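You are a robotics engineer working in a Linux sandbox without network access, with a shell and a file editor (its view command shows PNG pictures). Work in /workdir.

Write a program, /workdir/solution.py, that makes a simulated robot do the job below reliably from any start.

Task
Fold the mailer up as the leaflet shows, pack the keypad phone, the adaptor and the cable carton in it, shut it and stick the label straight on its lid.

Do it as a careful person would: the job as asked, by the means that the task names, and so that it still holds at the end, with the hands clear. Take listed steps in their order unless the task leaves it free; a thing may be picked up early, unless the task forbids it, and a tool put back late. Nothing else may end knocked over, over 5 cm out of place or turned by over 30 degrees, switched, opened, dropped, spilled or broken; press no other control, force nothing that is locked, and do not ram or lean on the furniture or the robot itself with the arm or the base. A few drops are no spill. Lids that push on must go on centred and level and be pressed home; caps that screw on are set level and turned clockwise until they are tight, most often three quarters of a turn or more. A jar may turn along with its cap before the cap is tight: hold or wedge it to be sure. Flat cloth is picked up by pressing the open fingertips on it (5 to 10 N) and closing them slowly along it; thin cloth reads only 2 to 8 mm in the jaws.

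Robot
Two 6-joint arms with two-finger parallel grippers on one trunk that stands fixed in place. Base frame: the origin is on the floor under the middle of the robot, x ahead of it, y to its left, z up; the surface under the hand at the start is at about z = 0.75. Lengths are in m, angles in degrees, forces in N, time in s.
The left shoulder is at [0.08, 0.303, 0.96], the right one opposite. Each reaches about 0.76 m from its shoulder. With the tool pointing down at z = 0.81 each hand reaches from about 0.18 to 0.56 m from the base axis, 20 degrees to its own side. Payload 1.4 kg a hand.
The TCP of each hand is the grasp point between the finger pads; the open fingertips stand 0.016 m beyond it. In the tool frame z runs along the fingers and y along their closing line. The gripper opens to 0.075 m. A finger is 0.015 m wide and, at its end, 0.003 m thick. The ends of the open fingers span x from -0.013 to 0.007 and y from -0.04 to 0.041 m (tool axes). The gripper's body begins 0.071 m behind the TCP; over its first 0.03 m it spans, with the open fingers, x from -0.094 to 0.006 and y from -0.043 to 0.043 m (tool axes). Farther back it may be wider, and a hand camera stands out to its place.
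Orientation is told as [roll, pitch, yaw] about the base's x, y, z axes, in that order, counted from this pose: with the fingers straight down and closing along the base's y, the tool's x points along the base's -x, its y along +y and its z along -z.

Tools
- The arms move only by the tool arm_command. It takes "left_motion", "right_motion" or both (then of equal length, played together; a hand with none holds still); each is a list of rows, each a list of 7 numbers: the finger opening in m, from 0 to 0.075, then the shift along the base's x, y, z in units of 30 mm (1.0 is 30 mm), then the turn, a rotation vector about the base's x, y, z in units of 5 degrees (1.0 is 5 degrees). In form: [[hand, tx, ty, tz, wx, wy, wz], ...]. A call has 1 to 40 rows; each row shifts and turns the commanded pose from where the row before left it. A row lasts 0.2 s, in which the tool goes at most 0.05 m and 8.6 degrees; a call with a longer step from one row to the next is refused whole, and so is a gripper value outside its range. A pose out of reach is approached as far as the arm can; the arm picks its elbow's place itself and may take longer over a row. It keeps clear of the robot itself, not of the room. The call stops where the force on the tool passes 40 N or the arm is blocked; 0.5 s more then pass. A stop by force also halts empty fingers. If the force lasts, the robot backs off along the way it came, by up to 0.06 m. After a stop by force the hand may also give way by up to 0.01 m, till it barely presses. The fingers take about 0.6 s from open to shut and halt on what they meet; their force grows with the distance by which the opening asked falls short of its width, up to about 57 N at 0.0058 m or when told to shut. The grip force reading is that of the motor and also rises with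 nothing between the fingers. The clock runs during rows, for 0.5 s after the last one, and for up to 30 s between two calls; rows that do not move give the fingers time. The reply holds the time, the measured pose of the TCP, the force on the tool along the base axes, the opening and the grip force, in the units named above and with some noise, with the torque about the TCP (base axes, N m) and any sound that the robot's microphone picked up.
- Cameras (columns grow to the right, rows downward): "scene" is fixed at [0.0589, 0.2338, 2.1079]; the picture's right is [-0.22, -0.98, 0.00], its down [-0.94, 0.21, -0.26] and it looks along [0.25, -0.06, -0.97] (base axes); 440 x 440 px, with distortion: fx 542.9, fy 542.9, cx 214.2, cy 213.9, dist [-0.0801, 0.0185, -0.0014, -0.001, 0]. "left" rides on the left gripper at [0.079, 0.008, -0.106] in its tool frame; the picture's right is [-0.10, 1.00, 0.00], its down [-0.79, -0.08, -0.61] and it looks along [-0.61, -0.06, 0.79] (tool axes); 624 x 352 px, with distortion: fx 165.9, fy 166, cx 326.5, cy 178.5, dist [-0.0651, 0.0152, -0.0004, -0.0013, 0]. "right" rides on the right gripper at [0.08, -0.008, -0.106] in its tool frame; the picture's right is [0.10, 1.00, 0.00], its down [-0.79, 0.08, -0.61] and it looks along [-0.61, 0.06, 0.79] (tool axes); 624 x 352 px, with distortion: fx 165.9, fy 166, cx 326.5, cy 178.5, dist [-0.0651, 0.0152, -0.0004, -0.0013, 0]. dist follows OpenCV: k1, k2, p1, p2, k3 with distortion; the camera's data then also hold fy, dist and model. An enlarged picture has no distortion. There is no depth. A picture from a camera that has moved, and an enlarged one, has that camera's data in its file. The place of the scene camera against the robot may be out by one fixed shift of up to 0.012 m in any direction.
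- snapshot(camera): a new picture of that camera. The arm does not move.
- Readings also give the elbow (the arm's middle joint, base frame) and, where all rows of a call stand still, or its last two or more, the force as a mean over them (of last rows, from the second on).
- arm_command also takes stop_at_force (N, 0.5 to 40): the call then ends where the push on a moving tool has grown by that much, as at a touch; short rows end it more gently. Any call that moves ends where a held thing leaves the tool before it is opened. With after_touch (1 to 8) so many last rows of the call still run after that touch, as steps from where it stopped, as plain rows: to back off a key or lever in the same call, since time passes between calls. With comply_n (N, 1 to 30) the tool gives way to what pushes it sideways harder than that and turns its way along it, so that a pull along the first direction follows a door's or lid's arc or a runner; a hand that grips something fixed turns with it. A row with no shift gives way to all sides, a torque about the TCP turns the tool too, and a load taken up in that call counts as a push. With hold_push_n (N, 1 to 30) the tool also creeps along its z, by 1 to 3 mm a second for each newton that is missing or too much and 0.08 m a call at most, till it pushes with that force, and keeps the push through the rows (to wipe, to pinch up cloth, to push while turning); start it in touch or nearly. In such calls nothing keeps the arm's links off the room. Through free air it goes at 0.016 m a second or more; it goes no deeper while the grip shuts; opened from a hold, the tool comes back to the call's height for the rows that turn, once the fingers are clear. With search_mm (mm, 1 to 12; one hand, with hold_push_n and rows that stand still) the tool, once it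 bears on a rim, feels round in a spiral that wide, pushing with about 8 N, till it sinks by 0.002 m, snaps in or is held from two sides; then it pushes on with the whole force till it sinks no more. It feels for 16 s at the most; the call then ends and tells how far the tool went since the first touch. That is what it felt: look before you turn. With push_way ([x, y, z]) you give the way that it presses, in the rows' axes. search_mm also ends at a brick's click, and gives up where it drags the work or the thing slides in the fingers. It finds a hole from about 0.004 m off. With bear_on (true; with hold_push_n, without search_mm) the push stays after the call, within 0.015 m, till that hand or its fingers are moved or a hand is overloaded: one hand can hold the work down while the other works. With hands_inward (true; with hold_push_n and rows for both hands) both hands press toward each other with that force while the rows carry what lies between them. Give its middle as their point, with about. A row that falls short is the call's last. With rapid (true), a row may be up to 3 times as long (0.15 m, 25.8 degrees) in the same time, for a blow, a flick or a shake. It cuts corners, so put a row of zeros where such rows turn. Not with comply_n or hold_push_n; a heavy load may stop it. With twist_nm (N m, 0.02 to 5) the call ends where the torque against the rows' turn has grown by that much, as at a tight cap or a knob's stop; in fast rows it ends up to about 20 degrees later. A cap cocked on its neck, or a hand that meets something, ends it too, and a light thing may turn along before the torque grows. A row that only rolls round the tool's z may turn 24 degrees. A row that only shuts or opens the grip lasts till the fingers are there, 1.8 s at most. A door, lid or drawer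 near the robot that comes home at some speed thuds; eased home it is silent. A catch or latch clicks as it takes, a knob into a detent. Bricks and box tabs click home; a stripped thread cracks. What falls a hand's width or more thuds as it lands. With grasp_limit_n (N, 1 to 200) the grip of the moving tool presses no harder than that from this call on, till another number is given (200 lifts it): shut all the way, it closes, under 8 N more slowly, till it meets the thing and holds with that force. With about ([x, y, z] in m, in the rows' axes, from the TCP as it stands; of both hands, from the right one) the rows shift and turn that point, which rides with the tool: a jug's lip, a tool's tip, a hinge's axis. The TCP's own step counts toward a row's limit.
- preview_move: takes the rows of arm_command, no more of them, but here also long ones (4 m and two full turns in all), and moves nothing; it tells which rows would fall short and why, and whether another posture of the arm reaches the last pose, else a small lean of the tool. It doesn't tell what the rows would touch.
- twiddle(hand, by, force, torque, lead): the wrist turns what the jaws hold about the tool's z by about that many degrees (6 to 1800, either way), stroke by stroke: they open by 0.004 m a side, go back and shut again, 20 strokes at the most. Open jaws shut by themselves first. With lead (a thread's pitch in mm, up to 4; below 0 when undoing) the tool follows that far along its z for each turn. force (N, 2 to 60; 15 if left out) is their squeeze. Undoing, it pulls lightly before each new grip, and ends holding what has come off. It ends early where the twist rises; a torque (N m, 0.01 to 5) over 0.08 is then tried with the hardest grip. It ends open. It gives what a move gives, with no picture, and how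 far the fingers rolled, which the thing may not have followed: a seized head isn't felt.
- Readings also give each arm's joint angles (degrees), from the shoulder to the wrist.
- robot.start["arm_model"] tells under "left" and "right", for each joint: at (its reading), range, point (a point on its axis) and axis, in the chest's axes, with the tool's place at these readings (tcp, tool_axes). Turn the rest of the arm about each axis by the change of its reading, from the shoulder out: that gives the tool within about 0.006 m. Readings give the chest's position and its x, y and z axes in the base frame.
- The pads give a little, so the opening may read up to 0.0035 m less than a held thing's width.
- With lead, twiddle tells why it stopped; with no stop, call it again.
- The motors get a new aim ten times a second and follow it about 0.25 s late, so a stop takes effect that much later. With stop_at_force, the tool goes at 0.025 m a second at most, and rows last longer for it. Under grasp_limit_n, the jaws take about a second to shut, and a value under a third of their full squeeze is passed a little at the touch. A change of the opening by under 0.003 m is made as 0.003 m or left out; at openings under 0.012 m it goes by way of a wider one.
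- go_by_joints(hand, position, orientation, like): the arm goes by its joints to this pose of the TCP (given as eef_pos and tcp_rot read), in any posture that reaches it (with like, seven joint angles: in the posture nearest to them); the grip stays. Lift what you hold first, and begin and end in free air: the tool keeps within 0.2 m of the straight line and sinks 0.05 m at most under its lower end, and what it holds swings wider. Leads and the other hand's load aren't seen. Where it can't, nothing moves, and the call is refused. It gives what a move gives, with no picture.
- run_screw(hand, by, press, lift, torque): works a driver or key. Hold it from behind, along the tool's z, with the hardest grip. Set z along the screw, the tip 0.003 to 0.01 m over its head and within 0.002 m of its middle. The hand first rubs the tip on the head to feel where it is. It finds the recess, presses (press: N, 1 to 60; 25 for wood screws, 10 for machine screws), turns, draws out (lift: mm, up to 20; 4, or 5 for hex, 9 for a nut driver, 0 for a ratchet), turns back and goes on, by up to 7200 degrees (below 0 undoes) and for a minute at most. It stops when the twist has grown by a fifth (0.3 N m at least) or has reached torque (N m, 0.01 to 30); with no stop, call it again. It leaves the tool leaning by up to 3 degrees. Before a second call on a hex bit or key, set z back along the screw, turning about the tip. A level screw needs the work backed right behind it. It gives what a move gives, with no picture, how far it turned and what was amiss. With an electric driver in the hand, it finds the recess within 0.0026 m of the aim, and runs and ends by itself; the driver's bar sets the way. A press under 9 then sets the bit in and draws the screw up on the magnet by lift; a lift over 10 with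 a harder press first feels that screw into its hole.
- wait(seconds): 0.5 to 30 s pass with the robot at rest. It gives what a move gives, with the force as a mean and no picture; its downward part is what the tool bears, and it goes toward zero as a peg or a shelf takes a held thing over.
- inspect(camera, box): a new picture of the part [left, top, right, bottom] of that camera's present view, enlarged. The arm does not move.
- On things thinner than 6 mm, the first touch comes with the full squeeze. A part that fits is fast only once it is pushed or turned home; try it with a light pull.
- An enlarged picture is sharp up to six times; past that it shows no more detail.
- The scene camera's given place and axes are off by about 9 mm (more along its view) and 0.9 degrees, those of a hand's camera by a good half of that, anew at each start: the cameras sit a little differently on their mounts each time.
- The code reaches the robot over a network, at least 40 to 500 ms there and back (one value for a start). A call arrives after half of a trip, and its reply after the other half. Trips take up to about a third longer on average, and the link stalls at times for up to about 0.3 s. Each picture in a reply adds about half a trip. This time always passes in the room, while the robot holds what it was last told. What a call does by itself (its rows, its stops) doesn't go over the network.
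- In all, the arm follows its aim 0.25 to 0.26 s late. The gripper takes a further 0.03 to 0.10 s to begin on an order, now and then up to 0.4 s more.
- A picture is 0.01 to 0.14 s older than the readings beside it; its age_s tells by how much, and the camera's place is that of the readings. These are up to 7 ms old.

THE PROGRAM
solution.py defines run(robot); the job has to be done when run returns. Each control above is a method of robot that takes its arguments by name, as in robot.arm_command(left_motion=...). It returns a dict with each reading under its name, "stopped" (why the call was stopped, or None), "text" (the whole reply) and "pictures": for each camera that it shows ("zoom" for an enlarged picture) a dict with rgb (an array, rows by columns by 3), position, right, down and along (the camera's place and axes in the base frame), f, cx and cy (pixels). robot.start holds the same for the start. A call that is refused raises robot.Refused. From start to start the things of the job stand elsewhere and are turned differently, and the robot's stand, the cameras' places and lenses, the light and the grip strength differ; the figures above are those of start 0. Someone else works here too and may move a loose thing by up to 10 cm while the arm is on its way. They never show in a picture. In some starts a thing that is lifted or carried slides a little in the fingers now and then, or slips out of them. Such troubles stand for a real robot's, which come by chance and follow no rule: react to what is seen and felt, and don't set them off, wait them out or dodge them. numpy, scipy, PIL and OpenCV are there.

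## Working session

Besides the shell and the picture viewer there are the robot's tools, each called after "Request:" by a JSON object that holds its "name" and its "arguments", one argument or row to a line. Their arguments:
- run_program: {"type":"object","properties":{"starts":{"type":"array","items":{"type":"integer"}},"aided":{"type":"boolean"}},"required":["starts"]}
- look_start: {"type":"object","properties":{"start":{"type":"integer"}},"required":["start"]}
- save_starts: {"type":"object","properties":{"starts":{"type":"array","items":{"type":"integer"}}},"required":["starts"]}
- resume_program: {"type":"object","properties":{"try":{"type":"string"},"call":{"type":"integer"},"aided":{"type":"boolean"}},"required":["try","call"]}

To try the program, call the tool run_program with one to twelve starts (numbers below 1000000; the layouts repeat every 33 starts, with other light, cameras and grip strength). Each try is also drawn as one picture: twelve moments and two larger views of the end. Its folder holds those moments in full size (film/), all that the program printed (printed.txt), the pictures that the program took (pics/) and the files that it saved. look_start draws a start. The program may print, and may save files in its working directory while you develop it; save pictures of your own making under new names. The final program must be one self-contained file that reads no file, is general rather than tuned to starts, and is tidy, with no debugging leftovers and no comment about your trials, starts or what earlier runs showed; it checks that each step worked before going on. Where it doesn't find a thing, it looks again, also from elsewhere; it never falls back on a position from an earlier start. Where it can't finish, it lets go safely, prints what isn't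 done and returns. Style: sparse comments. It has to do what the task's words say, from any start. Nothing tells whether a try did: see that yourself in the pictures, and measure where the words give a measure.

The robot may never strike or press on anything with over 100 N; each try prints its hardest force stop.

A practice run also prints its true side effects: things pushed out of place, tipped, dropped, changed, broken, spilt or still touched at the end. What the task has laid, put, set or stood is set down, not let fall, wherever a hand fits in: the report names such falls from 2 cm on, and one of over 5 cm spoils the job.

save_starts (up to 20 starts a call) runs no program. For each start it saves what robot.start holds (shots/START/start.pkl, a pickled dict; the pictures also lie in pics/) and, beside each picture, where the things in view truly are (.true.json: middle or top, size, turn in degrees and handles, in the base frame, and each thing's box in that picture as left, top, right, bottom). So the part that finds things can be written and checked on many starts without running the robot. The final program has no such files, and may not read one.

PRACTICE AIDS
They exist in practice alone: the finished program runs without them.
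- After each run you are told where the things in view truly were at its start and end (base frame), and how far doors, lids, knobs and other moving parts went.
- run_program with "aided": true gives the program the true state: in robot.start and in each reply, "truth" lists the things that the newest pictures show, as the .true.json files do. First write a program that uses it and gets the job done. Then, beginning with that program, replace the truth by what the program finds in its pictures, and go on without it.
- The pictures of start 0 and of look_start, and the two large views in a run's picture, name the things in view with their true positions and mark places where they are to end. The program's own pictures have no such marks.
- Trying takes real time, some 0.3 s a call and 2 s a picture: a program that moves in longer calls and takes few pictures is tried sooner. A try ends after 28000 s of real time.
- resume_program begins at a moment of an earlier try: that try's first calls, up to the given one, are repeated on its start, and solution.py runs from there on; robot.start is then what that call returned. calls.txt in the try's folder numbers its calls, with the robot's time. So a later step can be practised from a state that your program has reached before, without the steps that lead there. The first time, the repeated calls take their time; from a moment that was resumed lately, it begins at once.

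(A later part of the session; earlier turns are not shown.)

```bash
cd /workdir && cat src/g_pack.py src/c_room.py
```

```text
SHOULDER = vec(0.06, 0.3)
# where each thing goes in the tray: u, v, the height of what it lies on, and the heading of the hand
BERTHS = {"keypad phone": (0.006, 0, 0.003, -90), "adaptor": (0.005, -0.031, 0.02, 0), "cable carton": (0.005, 0.031, 0.02, 0)}
RISE = 0.06 * UP


def turned(frame, turn, along=0.0):
    return Frame(*frame.out((along, 0, 0))[:2], frame.yaw + turn)


def bearing(frame):
    return np.degrees(np.arctan2(*(frame.o[:2] - SHOULDER)[::-1]))


def halfway(a, b):
    """The frame between two others, with the left wrist turned the way that it can go."""
    return Frame(*(a.o + b.o)[:2] / 2, np.mean([bearing(f) + wrap(f.yaw - bearing(f)) for f in (a, b)]))


class Packer(Shutter):
    def others(self, thing):
        return [other for other in self.things if other is not thing]

    def locate(self, thing):
        """Looks for the thing where it was, over the whole bench and with the hand's camera, then by its size alone."""
        regions = [(thing.frame.o, 0.16)] if thing.frame else []
        regions += [(vec(0.48, 0.28, BENCH), 0.3), (vec(0.48, -0.1, BENCH), 0.35)]
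        for colour, hands in ((thing.colour, ("left",)), ("cold", ())):
            for view, centre, radius in self.views(regions, hands):
                score, frame = thing.search(view, centre, radius, colour, self.others(thing))
                if score > thing.least:
                    thing.frame = frame
                    return
        raise Trouble(f"the {thing.name} is not to be seen")

    def astride(self, frame, tilt, w, z=0.0):
        return frame.pose((0, 0, z + 0.005), ry(-tilt), w)

    def gap(self, pose, q, cloud):
        """How near the left arm, and these points that ride on its hand, come to the mailer and the room."""
        P = cloud @ pose.R.T + pose.p
        return min(self.room.clearance(P), self.mailer.distance(P), self.mailer.distance(self.arm["left"].links(q)) - 0.038)

    def room_for(self, pose, thing):
        """How near the arm comes to anything but this thing."""
        arm, cloud = self.arm["left"], hand_cloud(pose.w)
        gaps = [self.gap(pose, arm.inverse(pose, arm.q)[0], cloud)]
        for other in self.others(thing):
            u0, u1, v0, v1 = other.box()
            u, v, z = other.frame.into(cloud @ pose.R.T + pose.p).T
            gaps.append(np.max([u0 - u, u - u1, v0 - v, v - v1, z - other.height], 0).min())
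        return min(gaps)

    def travel(self, *turns, cloud=hand_cloud(OPEN)):
        """Takes the left hand to the last of these poses, turning through the others, round the open lid."""
        arm, goal = self.arm["left"], turns[-1]
        turns, best = (arm.aim, *turns), (np.inf, None)
        height = max(arm.aim.p[2], goal.p[2]) - BENCH
        deepest = self.frame.into([arm.aim.p, goal.p])[:, 0].max()
        near, far, aside = self.frame.out([(-0.02, 0.26, height), (0.12, 0.33, height), (deepest, 0.35, height)])
        detours = ((), (near,), (far,), (aside,), (near, far), (far, near), (near, aside), (aside, near))
        for detour, turning in itertools.product(detours, ((0, 1), (0, 0.6), (0.4, 1))):
            corners = np.array([arm.aim.p, *detour, goal.p])
            run = np.r_[0, np.linalg.norm(np.diff(corners, axis=0), axis=1).cumsum()]
            way, q, cost = [], arm.q, 3 * run[-1]
            for s in np.arange(1, 16) / 15:
                k, part = divmod(np.interp(s, turning, (0, len(turns) - 1.0001)), 1)
                p = [np.interp(s * run[-1], run, axis) for axis in corners.T] + 0.015 * sin(180 * s) * UP
                way.append(Pose(p, turns[int(k)].towards(turns[int(k) + 1], part).R, goal.w))
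                q, miss = arm.inverse(way[-1], q)
                cost += (max(0.025 - self.gap(way[-1], q, cloud), 0) / 0.01) ** 2 + (miss / 0.01) ** 2
                if cost > best[0]:
                    break
            else:
                best = cost, way
        for _ in range(2):
            if self.rig.move(0.04, 7.5, left=best[1]):
                return True
            best = None, goal
        return False

    def withdraw(self):
        self.rig.move(0.03, options={"grasp_limit_n": 200}, left=self.arm["left"].aim.shifted(0.03 * UP))
        self.travel(parked("left"))

    def grasp_cost(self, thing, frame, tilt):
        """How awkward it is to take or set down the thing with the hand heading along this frame."""
        pose = self.astride(frame, tilt, min(OPEN, thing.width + 0.024))
        high = pose.shifted(0.075 * UP)
        if not self.arm["left"].reaches(high, pose.shifted(0.004 * pose.R[:, 2])):
            return np.inf
        gap = min(self.room_for(pose, thing), self.room_for(high, thing))
        u, v, _ = self.frame.into(hand_cloud(pose.w) @ pose.R.T + pose.p).T
        behind_lid = (0.15 - v[u > 0.05]).max(initial=0) * (self.mailer.folds["back"] > 45)
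        return (max(0.012 - gap, 0) / 0.005) ** 2 + (behind_lid / 0.03) ** 2 + ((tilt - 32) / 14) ** 2 if gap > 0.002 else np.inf

    def grasps(self, thing, frame, tilts=(-10, 0, 10, 20, 27, 33, 39, 44)):
        found = [(self.grasp_cost(thing, turned(frame, turn), tilt), turn, tilt) for turn in (0, 180) for tilt in tilts]
        return sorted(g for g in found if g[0] < np.inf)

    def packing_grasps(self, thing, frame):
        return self.grasps(thing, frame, (5, 15, 27, 33, 39, 44) if BERTHS[thing.name][3] else (27, 33, 39, 44))

    def packing_cost(self, thing, frame):
        """How awkward it will be to pack the thing from there, with the lid up and the things before it gone."""
        present = self.mailer, self.things
        if not self.mailer.folds["back"]:
            self.mailer = Mailer(Frame(*self.plan["pack"] + (0.008, 0.012, 0)), {"back": 89, "front": 89} | rolled("left") | rolled("right"))
        self.things = self.things[self.things.index(thing):]
        grasps = self.packing_grasps(thing, frame)
        self.mailer, self.things = present
        return grasps[0][0] if grasps else np.inf

    def approach(self, thing, turn, tilt):
        frame, w = turned(thing.frame, turn), min(OPEN, thing.width + 0.024)
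        first = halfway(Frame(*PARK["left"][:2], 30), frame)
        return [self.astride(first, tilt, w, 0.13)] + [self.astride(frame, tilt, w, z) for z in (0.1, 0.065, 0.03, 0)]

    def feasible(self, thing, grasps):
        """Those of these grasps that the robot can make; the ones that it has missed before are left out if there are others."""
        found = [g for g in grasps[:6] if self.rig.previews("left", self.approach(thing, *g[1:]))]
        return [g for g in found if g[1:] not in thing.missed] or found

    def holds(self, thing):
        return 0.014 < self.arm["left"].reading.w < thing.width + 0.008

    def pick(self, thing, turn, tilt):
        """Takes the thing, unless the hand's camera shows that it is not where it was."""
        move = self.rig.move
        *swing, high, low, down = self.approach(thing, turn, tilt)
        self.travel(*swing)
        move(0.02, left=high)
        if thing.doubts < 2 and not thing.in_place(self.eyes.look("left")):
            thing.doubts += 1
            return False
        thing.doubts = 0
        self.rig.follow("left", [low], 0.015, 1)
        arrived = move(0.012, left=low.towards(down, 0.6)) and move(0.004, left=down)
        self.rig.relax("left")
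        if arrived and self.arm["left"].lag[2] > -0.009:
            move(1, rest=5, options={"grasp_limit_n": 24}, left=down.opened(0))
            if self.holds(thing):
                move(0.02, left=high.opened(0))
            if self.holds(thing):
                return True
        if not arrived:
            thing.missed.append((turn, tilt))
        move(0.01, rest=2, left=self.arm["left"].aim.opened(down.w).shifted(0.002 * UP))
        move(0.015, left=high)
        return False

    def bring(self, thing, taken, tilt, frame, goal):
        """Carries the thing from the frame in which it was taken to a pose that heads along this other one."""
        down = self.astride(taken, tilt, 0)
        load = (thing.frame.out(corners_of(*thing.box())) - down.p) @ down.R
        cloud = np.r_[hand_cloud(thing.width), np.linspace(load, np.roll(load, 1, 0), 6).reshape(-1, 3)]
        return self.travel(self.astride(halfway(taken, frame), tilt, 0), goal, cloud=cloud) and self.holds(thing)

    def set_down(self, thing, low, rise):
        """Lowers the thing to this pose and lets go; says whether it was in hand till then."""
        move = self.rig.move
        self.rig.follow("left", [low.shifted(0.8 * rise)], 0.015, 1)
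        move(0.012, left=low.shifted(-0.003 * UP))
        self.rig.relax("left")
        held, free = self.holds(thing), low.opened(max(self.arm["left"].reading.w, thing.width) + 0.009)
        move(1, rest=2, left=free.shifted(-0.001 * UP))
        move(0.015, left=free.shifted(rise))
        return held

    def put_back(self, thing, turn, tilt, frame):
        """A thing that is still in hand, on its way to this frame, goes back to where it lay."""
        if not self.arm["left"].aim.w and self.holds(thing):
            taken = turned(thing.frame, turn)
            low = self.astride(taken, tilt, 0)
            self.bring(thing, taken, tilt, frame, low.shifted(RISE))
            self.set_down(thing, low, RISE)

    def shift(self, thing, needed, worst=np.inf):
        """Moves the thing to a free place where its packing cost is below the worst; says whether it is there now."""
        grasps, plans = self.feasible(thing, self.grasps(thing, thing.frame)), []
        if not grasps:
            self.draw(thing)
            return False
        for cost, place in self.room.spots(thing, needed, self.others(thing)):
            if plans and cost > min(plans)[0]:
                break
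            later = self.packing_cost(thing, place)
            if later < worst:
                plans += [(cost + later + (c + self.grasp_cost(thing, place, tilt)) / 3, turn, tilt, *place.place) for c, turn, tilt in grasps[:3]]
                plans = [p for p in plans if p[0] < np.inf]
        if not plans:
            raise Trouble(f"there is no free place for the {thing.name}")
        _, turn, tilt, *place = min(plans)
        place = Frame(*place)
        low = self.astride(place, tilt, 0)
        done = (self.pick(thing, turn, tilt) and self.bring(thing, turned(thing.frame, turn), tilt, place, low.shifted(RISE))
                and self.set_down(thing, low, RISE))
        self.put_back(thing, turn, tilt, place)
        if done:
            thing.frame = turned(place, turn)
        self.withdraw()
        return done

    def arrange(self, way, in_way=()):
        """Clears the bench for this way of the blank, and brings each thing to where it can be packed from."""
        needed = self.room.needed(self.plan, way)
        for thing in sorted(self.things, key=lambda thing: thing not in in_way):
            for attempt in range(8):
                self.locate(thing)
                hinders = thing in in_way or self.room.gap(needed, thing.frame.place[None], [thing.box()]) < 0.004
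                cost = np.inf if hinders else self.packing_cost(thing, thing.frame)
                if not hinders and (attempt > 3 or cost < 9):
                    break
                try:
                    if self.shift(thing, needed, cost - 5):
                        break
                except Trouble:
                    if hinders:
                        raise
                    break
            else:
                raise Trouble(f"the {thing.name} could not be moved aside")

    def draw(self, thing):
        """Slides the thing under a fingertip to where it can be taken."""
        start, near = thing.frame, np.minimum(self.room.low, self.room.around(*self.others(thing)))
        near = np.minimum(near, self.room.distances(self.room.top.painted(*self.mailer.polygons().values())))
        shifts = np.moveaxis(np.mgrid[-0.24:0.07:0.03, -0.15:0.25:0.03], 0, 2).reshape(-1, 2)
        lengths = np.linalg.norm(shifts, axis=1)
        cost = 10 * lengths + sum(self.room.crowding(near, start.place + s * np.c_[shifts, 0 * lengths], [thing.box()], 0.012)
                                  for s in np.linspace(0.15, 1, 6))
        for k in cost.argsort()[:(cost < 25).sum()]:
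            ends = [Frame(*(start.o[:2] + s * shifts[k]), start.yaw) for s in (1, 0.88)]
            if lengths[k] < 0.02 or not all(self.grasps(thing, end, (20, 33, 42)) for end in ends):
                continue
            for pitch, yaw in ((30, 0), (42, 0), (15, 0), (0, 0), (42, 90), (52, 90), (60, 90), (0, 90), (-15, 90), (-15, 0), (-28, 90)):
                first = start.pose((0, 0, thing.height + 0.002), rz(bearing(start) - start.yaw) @ lean("left", pitch, 0, yaw), 0)
                last, pull = first.shifted(ends[0].o - start.o), 2.5 * unit(ends[0].o - start.o)
                way = [first.shifted(0.1 * UP - 0.06 * first.R[:, 2]), first.shifted(0.05 * UP), first.shifted(0.01 * first.R[:, 2]), last]
                if (self.arm["left"].reaches(*way[1:]) and min(self.room_for(first.towards(last, s), thing) for s in (0, 0.3, 0.6, 1)) > 0.004
                        and self.rig.previews("left", way)):
                    self.travel(way[0])
                    self.rig.follow("left", [way[1], first.shifted(0.012 * UP)], 0.02, 1)
                    self.rig.move(0.01, left=[first, first.pushing(-4 * UP), first.pushing(pull - 4 * UP), last.pushing(pull - 4 * UP), last.pushing(-3 * UP)])
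                    self.let_go("left", 0.06 * UP)
                    self.withdraw()
                    thing.frame = ends[0]
                    return
        raise Trouble(f"the {thing.name} is out of reach")

    def in_tray(self, thing):
        return (abs(self.frame.into(thing.frame.o)[:2]) < (0.05, 0.085)).all()

    def tray_stands(self):
        return self.frame.near(Frame(*self.plan["pack"]), 0.045, 15)

    def berth(self, thing, turn, tilt):
        """The frame of the thing's place in the tray, and the poses beside the tray, over that place and down in it."""
        u, v, z, heading = BERTHS[thing.name]
        frame = turned(Frame(*self.frame.out((u, v, 0))[:2], self.frame.yaw + heading), 0, -cos(turn) * thing.pins / 2)
        low = self.frame.swung(self.astride(frame, tilt, 0, z), (u - 0.025, 0, z), ry(-9 if heading else min(0, tilt - 33)))
        return frame, *(low.shifted(self.frame.R @ (-0.014, aside, 0.088 - z)) for aside in (0.22 - v, 0)), low

    def lay_in(self, thing, turn, tilt):
        frame, beside, _, _ = self.berth(thing, turn, tilt)
        done = self.bring(thing, turned(thing.frame, turn), tilt, frame, beside) and self.track() and self.tray_stands()
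        if done:
            _, beside, over, low = self.berth(thing, turn, tilt)
            done = self.rig.move(0.03, left=[beside, over]) and self.holds(thing) and self.set_down(thing, low, over.p - low.p)
            self.rig.move(0.03, left=beside.opened(self.arm["left"].aim.w))
        self.put_back(thing, turn, tilt, frame)
        return done

    def pack(self, thing):
        for _ in range(7):
            self.find()
            if not self.tray_stands():
                self.secure("left" if self.frame.o[1] > 0 else "right", "pack", self.hold_front)
                self.leave(*HANDS)
                self.find()
            self.locate(thing)
            if self.in_tray(thing):
                break
            grasps = self.feasible(thing, self.packing_grasps(thing, thing.frame))
            if not grasps:
                self.shift(thing, self.room.needed({"pack": self.frame.place}, []))
                continue
            done = self.pick(thing, *grasps[0][1:]) and self.lay_in(thing, *grasps[0][1:])
            self.withdraw()
            if done:
                break
        else:
            raise Trouble(f"the {thing.name} could not be packed")
        self.things.remove(thing)


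BLANK = ((-0.117, 0.117, -0.142, 0.142), (-0.056, 0.056, -0.231, 0.231), (0.117, 0.278, -0.08, 0.08),
         (0.125, 0.21, -0.139, 0.139))
MIDDLE = vec(0.05, 0, 0)


def outline_points(boxes, spacing=0.012):
    rings = [corners_of(*box)[:, :2] for box in boxes]
    return np.concatenate([np.linspace(a, b, int(np.linalg.norm(b - a) / spacing) + 1, False)
                           for ring in rings for a, b in zip(ring, np.roll(ring, -1, 0))])


@functools.cache
def hand_cloud(w):
    """Points on the fingers, the gripper and its camera, in the tool frame."""
    rings = [(corners_of(x, 0.006, *sorted((s * w / 2, s * (w / 2 + t)))), z) for s in (1, -1)
             for z, x, t in ((TIP, -0.005, 0.003), (0.004, -0.016, 0.006), (-0.009, -0.028, 0.009), (-0.034, -0.055, 0.017))]
    rings += [(corners_of(-0.094, 0.006, -0.045, 0.045), z) for z in (-0.06, -0.083)]
    rings += [(corners_of(-0.075, 0.1, -0.025, 0.025), z) for z in (-0.1, -0.135)]
    rings += [(corners_of(-0.08, 0, -0.045, 0.045), z) for z in (-0.17, -0.21)]
    return np.concatenate([np.linspace(a, b, int(np.linalg.norm(b - a) / 0.008) + 1, False) + (0, 0, z)
                           for ring, z in rings for a, b in zip(ring, np.roll(ring, -1, 0))])


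class Stage:
    """A part of the work: where the arms can do it, and the room that it takes on the bench and above.

    Each row of reach holds a heading and the least and most x and y; front must stay on the bench.
    """

    def __init__(self, reach, best, low, tall, front):
        self.low, self.tall, self.front = low, tall, front
        reach, frames = np.array(reach, float), []
        for yaw in np.arange(reach[0, 0], reach[-1, 0] + 1, 5):
            x0, x1, y0, y1 = (np.interp(yaw, reach[:, 0], column) for column in reach.T[1:])
            frames += [(x, y, yaw) for x in np.arange(np.ceil(x0 * 200), x1 * 200 + 0.1) / 200
                       for y in np.arange(np.ceil(y0 * 100), y1 * 100 + 0.1) / 100]
        self.frames = np.array(frames)
        self.unease = (((self.frames - best) / (0.06, 0.12, 30)) ** 2).sum(1)


STAGES = {
    "flat": Stage(((0, 0.37, 0.415, -0.01, 0.05), (10, 0.37, 0.43, -0.03, 0.09), (20, 0.365, 0.41, -0.01, 0.09)), (0.405, 0.02, 3),
                  BLANK + ((-0.165, -0.11, -0.08, 0.1), (0.15, 0.2, 0.1, 0.165), (0.06, 0.115, 0.2, 0.235)),
                  ((-0.03, 0.09, -0.255, -0.2), (0, 0.25, 0.14, 0.295)), (-0.062, 0.09)),
    "ears": Stage(((0, 0.385, 0.43, -0.04, 0.05), (10, 0.4, 0.44, -0.04, 0.11)), (0.41, 0.02, 3),
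                  (BLANK[1], (-0.125, 0.095, -0.15, 0.175)),
                  ((-0.14, 0.05, -0.295, 0.295), (0.05, 0.085, -0.23, 0.23), (0.085, 0.185, 0.1, 0.29)), (-0.056, 0.05)),
    "left": Stage(((-5, 0.385, 0.44, -0.09, 0.1), (0, 0.385, 0.44, -0.09, 0.12), (10, 0.395, 0.44, -0.09, 0.12)), (0.41, 0.02, 0),
                  (BLANK[1], (-0.06, 0.06, 0.2, 0.255), (-0.135, -0.1, 0.295, 0.325)), ((-0.16, 0.055, 0.2, 0.365),), (-0.056, 0.05)),
    "right": Stage(((0, 0.385, 0.44, -0.06, 0.18), (10, 0.39, 0.44, -0.06, 0.18)), (0.41, 0.02, 0),
                   ((-0.06, 0.06, -0.255, 0.13),), ((-0.16, 0.055, -0.375, -0.2),), (-0.056, 0.05)),
    "pack": Stage(((0, 0.385, 0.43, -0.05, 0.1), (10, 0.385, 0.43, -0.05, 0.1)), (0.41, -0.02, 3),
                  ((-0.06, 0.06, -0.1, 0.13),), ((0.04, 0.08, -0.14, 0.14), (-0.06, 0.06, -0.14, 0.2)), (-0.056, 0.05)),
    "shut": Stage(((5, 0.37, 0.415, 0.06, 0.12), (10, 0.37, 0.415, 0.06, 0.12)), (0.39, 0.075, 7),
                  ((-0.06, 0.06, -0.1, 0.1),), ((-0.11, 0, -0.25, 0.25),), (-0.056, 0.05)),
}


class Room:
    """The distances from what stands on the bench, and the plans that keep the work clear of it."""

    def __init__(self, view, mailer, things, label):
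        top = self.top = Map(view, (0.5, 0.04), 0.6, 0.005)
        blank = top.painted(*mailer.polygons().values())
        feeder = top.painted(label.out(corners_of(*FEEDER)))
        known = top.painted(*(t.frame.out(corners_of(*t.box(0.015))) for t in things))
        share = (top.wood | blank | known | feeder)[:, abs(top.y[0] - 0.05) < 0.35].mean(1)
        self.edge = top.x[(share < 0.4) & (top.x[:, 0] < 0.4), 0].max() + 0.003
        known |= cv2.dilate(blank.astype(np.uint8), np.ones((5, 5), np.uint8)) > 0
        clutter = (~top.wood & ~known & (top.x > self.edge + 0.012)).astype(np.uint8)
        _, labels, stats, _ = cv2.connectedComponentsWithStats(clutter)
        clutter &= stats[labels, cv2.CC_STAT_AREA] > 12
        self.tall = self.distances((cv2.morphologyEx(clutter, cv2.MORPH_OPEN, np.ones((6, 6), np.uint8)) > 0) | feeder)
        plinths = top.red & (self.tall < 0.035) & (self.distances(feeder) > 0.05) & ~known
        self.low = self.distances((clutter > 0) | feeder | plinths)

    def distances(self, mask):
        mask[0, 0] = True
        return ((distance_transform_edt(~mask) - distance_transform_edt(mask)) * self.top.cell).astype(np.float32)

    def around(self, *things):
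        return self.distances(self.top.painted(*(t.frame.out(corners_of(*t.box())) for t in things)))

    def read(self, field, P):
        i, j = np.moveaxis(self.top.cells(P).astype(np.float32), 2, 0)
        return cv2.remap(field, j, i, cv2.INTER_LINEAR, borderMode=cv2.BORDER_REPLICATE)

    def clearance(self, P):
        return min(np.maximum(self.read(field, P[None]), P[:, 2] - BENCH - height).min()
                   for field, height in ((self.low, 0.016), (self.tall, 0.2)))

    @staticmethod
    def spread(frames, points):
        c, s = cos(frames[:, 2:]), sin(frames[:, 2:])
        u, v = np.atleast_2d(points).T
        return np.dstack([frames[:, :1] + c * u - s * v, frames[:, 1:2] + s * u + c * v])

    def gap(self, field, frames, boxes):
        """For each frame, how near these boxes come to what the field measures."""
        return self.read(field, self.spread(frames, outline_points(boxes))).min(1)

    def crowding(self, field, frames, boxes, margin=0.022):
        return (np.maximum(margin - self.gap(field, frames, boxes), 0) / 0.012) ** 2

    def covering(self, field, frames, boxes, thing):
        inside = np.zeros(len(frames), bool)
        d = thing.frame.o[:2] - frames[:, :2]
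        c, s = cos(frames[:, 2]), sin(frames[:, 2])
        u, v = c * d[:, 0] + s * d[:, 1], c * d[:, 1] - s * d[:, 0]
        for u0, u1, v0, v1 in boxes:
            inside |= (u0 < u) & (u < u1) & (v0 < v) & (v < v1)
        return inside | (self.gap(field, frames, boxes) < 0.014)

    def plan(self, start, things):
        """A frame for each stage, a way for the blank to the first, and the things that must give way."""
        fields, own, hits = [self.around(t) for t in things], [], []
        for stage in STAGES.values():
            over = self.edge - self.spread(stage.frames, stage.front)[:, 0, 0]
            own.append(stage.unease + (np.maximum(over, 0) / 0.008) ** 2 + self.crowding(self.low, stage.frames, stage.low)
                       + self.crowding(self.tall, stage.frames, stage.tall))
            hits.append(np.array([self.covering(f, stage.frames, stage.low, t) for f, t in zip(fields, things)]))
        hits[-1][:] = False
        lattice = Lattice(self, start, fields, things)
        best = (np.inf,)
        for stay in map(np.array, itertools.product((1, 0), repeat=len(things))):
            costs = [c + 30 * stay @ h for c, h in zip(own, hits)]
            for k, stage in reversed(list(enumerate(STAGES.values()))[:-1]):
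                costs[k] = costs[k] + (self.carrying(stage.frames, list(STAGES.values())[k + 1].frames) + costs[k + 1]).min(1)
            frames, cost = [], costs[0].min() + 2.5 * (1 - stay).sum()
            for stage, c in zip(STAGES.values(), costs):
                frames.append(stage.frames[(c + (self.carrying(frames[-1][None], stage.frames)[0] if frames else 0)).argmin()])
            effort, way = lattice.way(frames[0], stay)
            if cost + effort < best[0]:
                best = cost + effort, dict(zip(STAGES, frames)), way, [t for t, s in zip(things, stay) if not s]
        return best

    def way(self, start, goal, things):
        return Lattice(self, start, [self.around(t) for t in things], things).way(goal, np.ones(len(things)))[1]

    def needed(self, frames, way):
        """The distance from the part of the bench that this plan needs."""
        rings = [Frame(*f).out(corners_of(*box)) for f in way for box in BLANK]
        rings += [Frame(*f).out(corners_of(*box)) for name, f in frames.items() if name != "shut" for box in STAGES[name].low]
        return self.distances(self.top.painted(*rings))

    def spots(self, thing, needed, others):
        """Places for a thing, the best first: clear of the work, with room for the fingers."""
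        frames = np.moveaxis(np.mgrid[0.27:0.68:0.01, 0.04:0.5:0.01, -90:90:15], 0, 3).reshape(-1, 3)
        frames = frames[self.gap(np.minimum(needed, self.low), frames, [(0, 0.002, 0, 0.002)]) > 0.02]
        body, fingers = [oblong(thing.length + 2 * thing.pins, thing.width)], [thing.fingers()]
        near = np.minimum(self.around(*others), self.low)
        over = self.edge + 0.015 - self.spread(frames, outline_points(body))[..., 0].min(1)
        cost = (self.crowding(needed, frames, body, 0.025) + 8 * self.crowding(near, frames, body + fingers, 0.016)
                + self.crowding(self.tall, frames, [(-0.13, 0.06, -0.06, 0.06)], 0.01) + (np.maximum(over, 0) / 0.01) ** 2
                + (((frames - (0.45, 0.3, -10)) / (0.3, 0.4, 150)) ** 2).sum(1))
        for other in others:
            cost += self.crowding(self.distances(self.top.painted(other.frame.out(corners_of(*other.fingers())))), frames, body, 0.012)
        return [(cost[k], Frame(*frames[k])) for k in cost.argsort()[:400]]

    @staticmethod
    def carrying(a, b):
        far = np.linalg.norm((a[:, None] - b) / (0.2, 0.3, 40), axis=2)
        return far + 0.3 * (far > 1e-6)


class Lattice:
    """The places and headings through which the flat blank can be slid."""

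    STEP = vec(0.01, 0.015, 7.5)

    def __init__(self, room, start, fields, things):
        self.origin = vec(*start.out(MIDDLE)[:2], start.yaw)
        low = np.minimum(np.ceil(((max(0.33, room.edge + 0.07), -0.15) - self.origin[:2]) / self.STEP[:2]), 0)
        high = np.maximum(np.floor(((0.54, 0.18) - self.origin[:2]) / self.STEP[:2]), 0)
        cells = np.moveaxis(np.mgrid[low[0]:high[0] + 1, low[1]:high[1] + 1, -28:29], 0, 3).reshape(-1, 3)
        self.middles = self.origin + cells * self.STEP
        self.frames = np.c_[room.spread(self.middles, -MIDDLE[:2])[:, 0], self.middles[:, 2]]
        self.crowding = np.concatenate([room.crowding(room.low, f, BLANK, 0.018) for f in np.array_split(self.frames, 4)])
        self.hits = np.array([np.concatenate([room.covering(field, f, BLANK, t) for f in np.array_split(self.frames, 4)])
                              for field, t in zip(fields, things)])
        self.first = abs(cells).sum(1).argmin()
        self.hits &= abs(cells).max(1) > 1
        self.pairs = cKDTree(cells).query_pairs(1.8, output_type="ndarray").T
        self.lengths = np.linalg.norm((cells[self.pairs[0]] - cells[self.pairs[1]]) * self.STEP * (1, 1, 0.002), axis=1)

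    def way(self, goal, stay):
        toll = 1 + 3 * self.crowding + 300 * stay @ self.hits
        graph = csr_matrix((self.lengths * toll[self.pairs].mean(0), self.pairs), (len(toll),) * 2)
        effort, before = dijkstra(graph, False, self.first, True)
        off = self.frames - goal
        off[:, 2] = wrap(off[:, 2])
        node = (effort + 1000 * np.linalg.norm(off * (1, 1, 0.002), axis=1)).argmin()
        way, total = [self.frames[node] - off[node]], effort[node]
        while before[node] >= 0:
            node = before[node]
            way.append(self.frames[node])
        return 4 * total, np.array(way[::-1])
```

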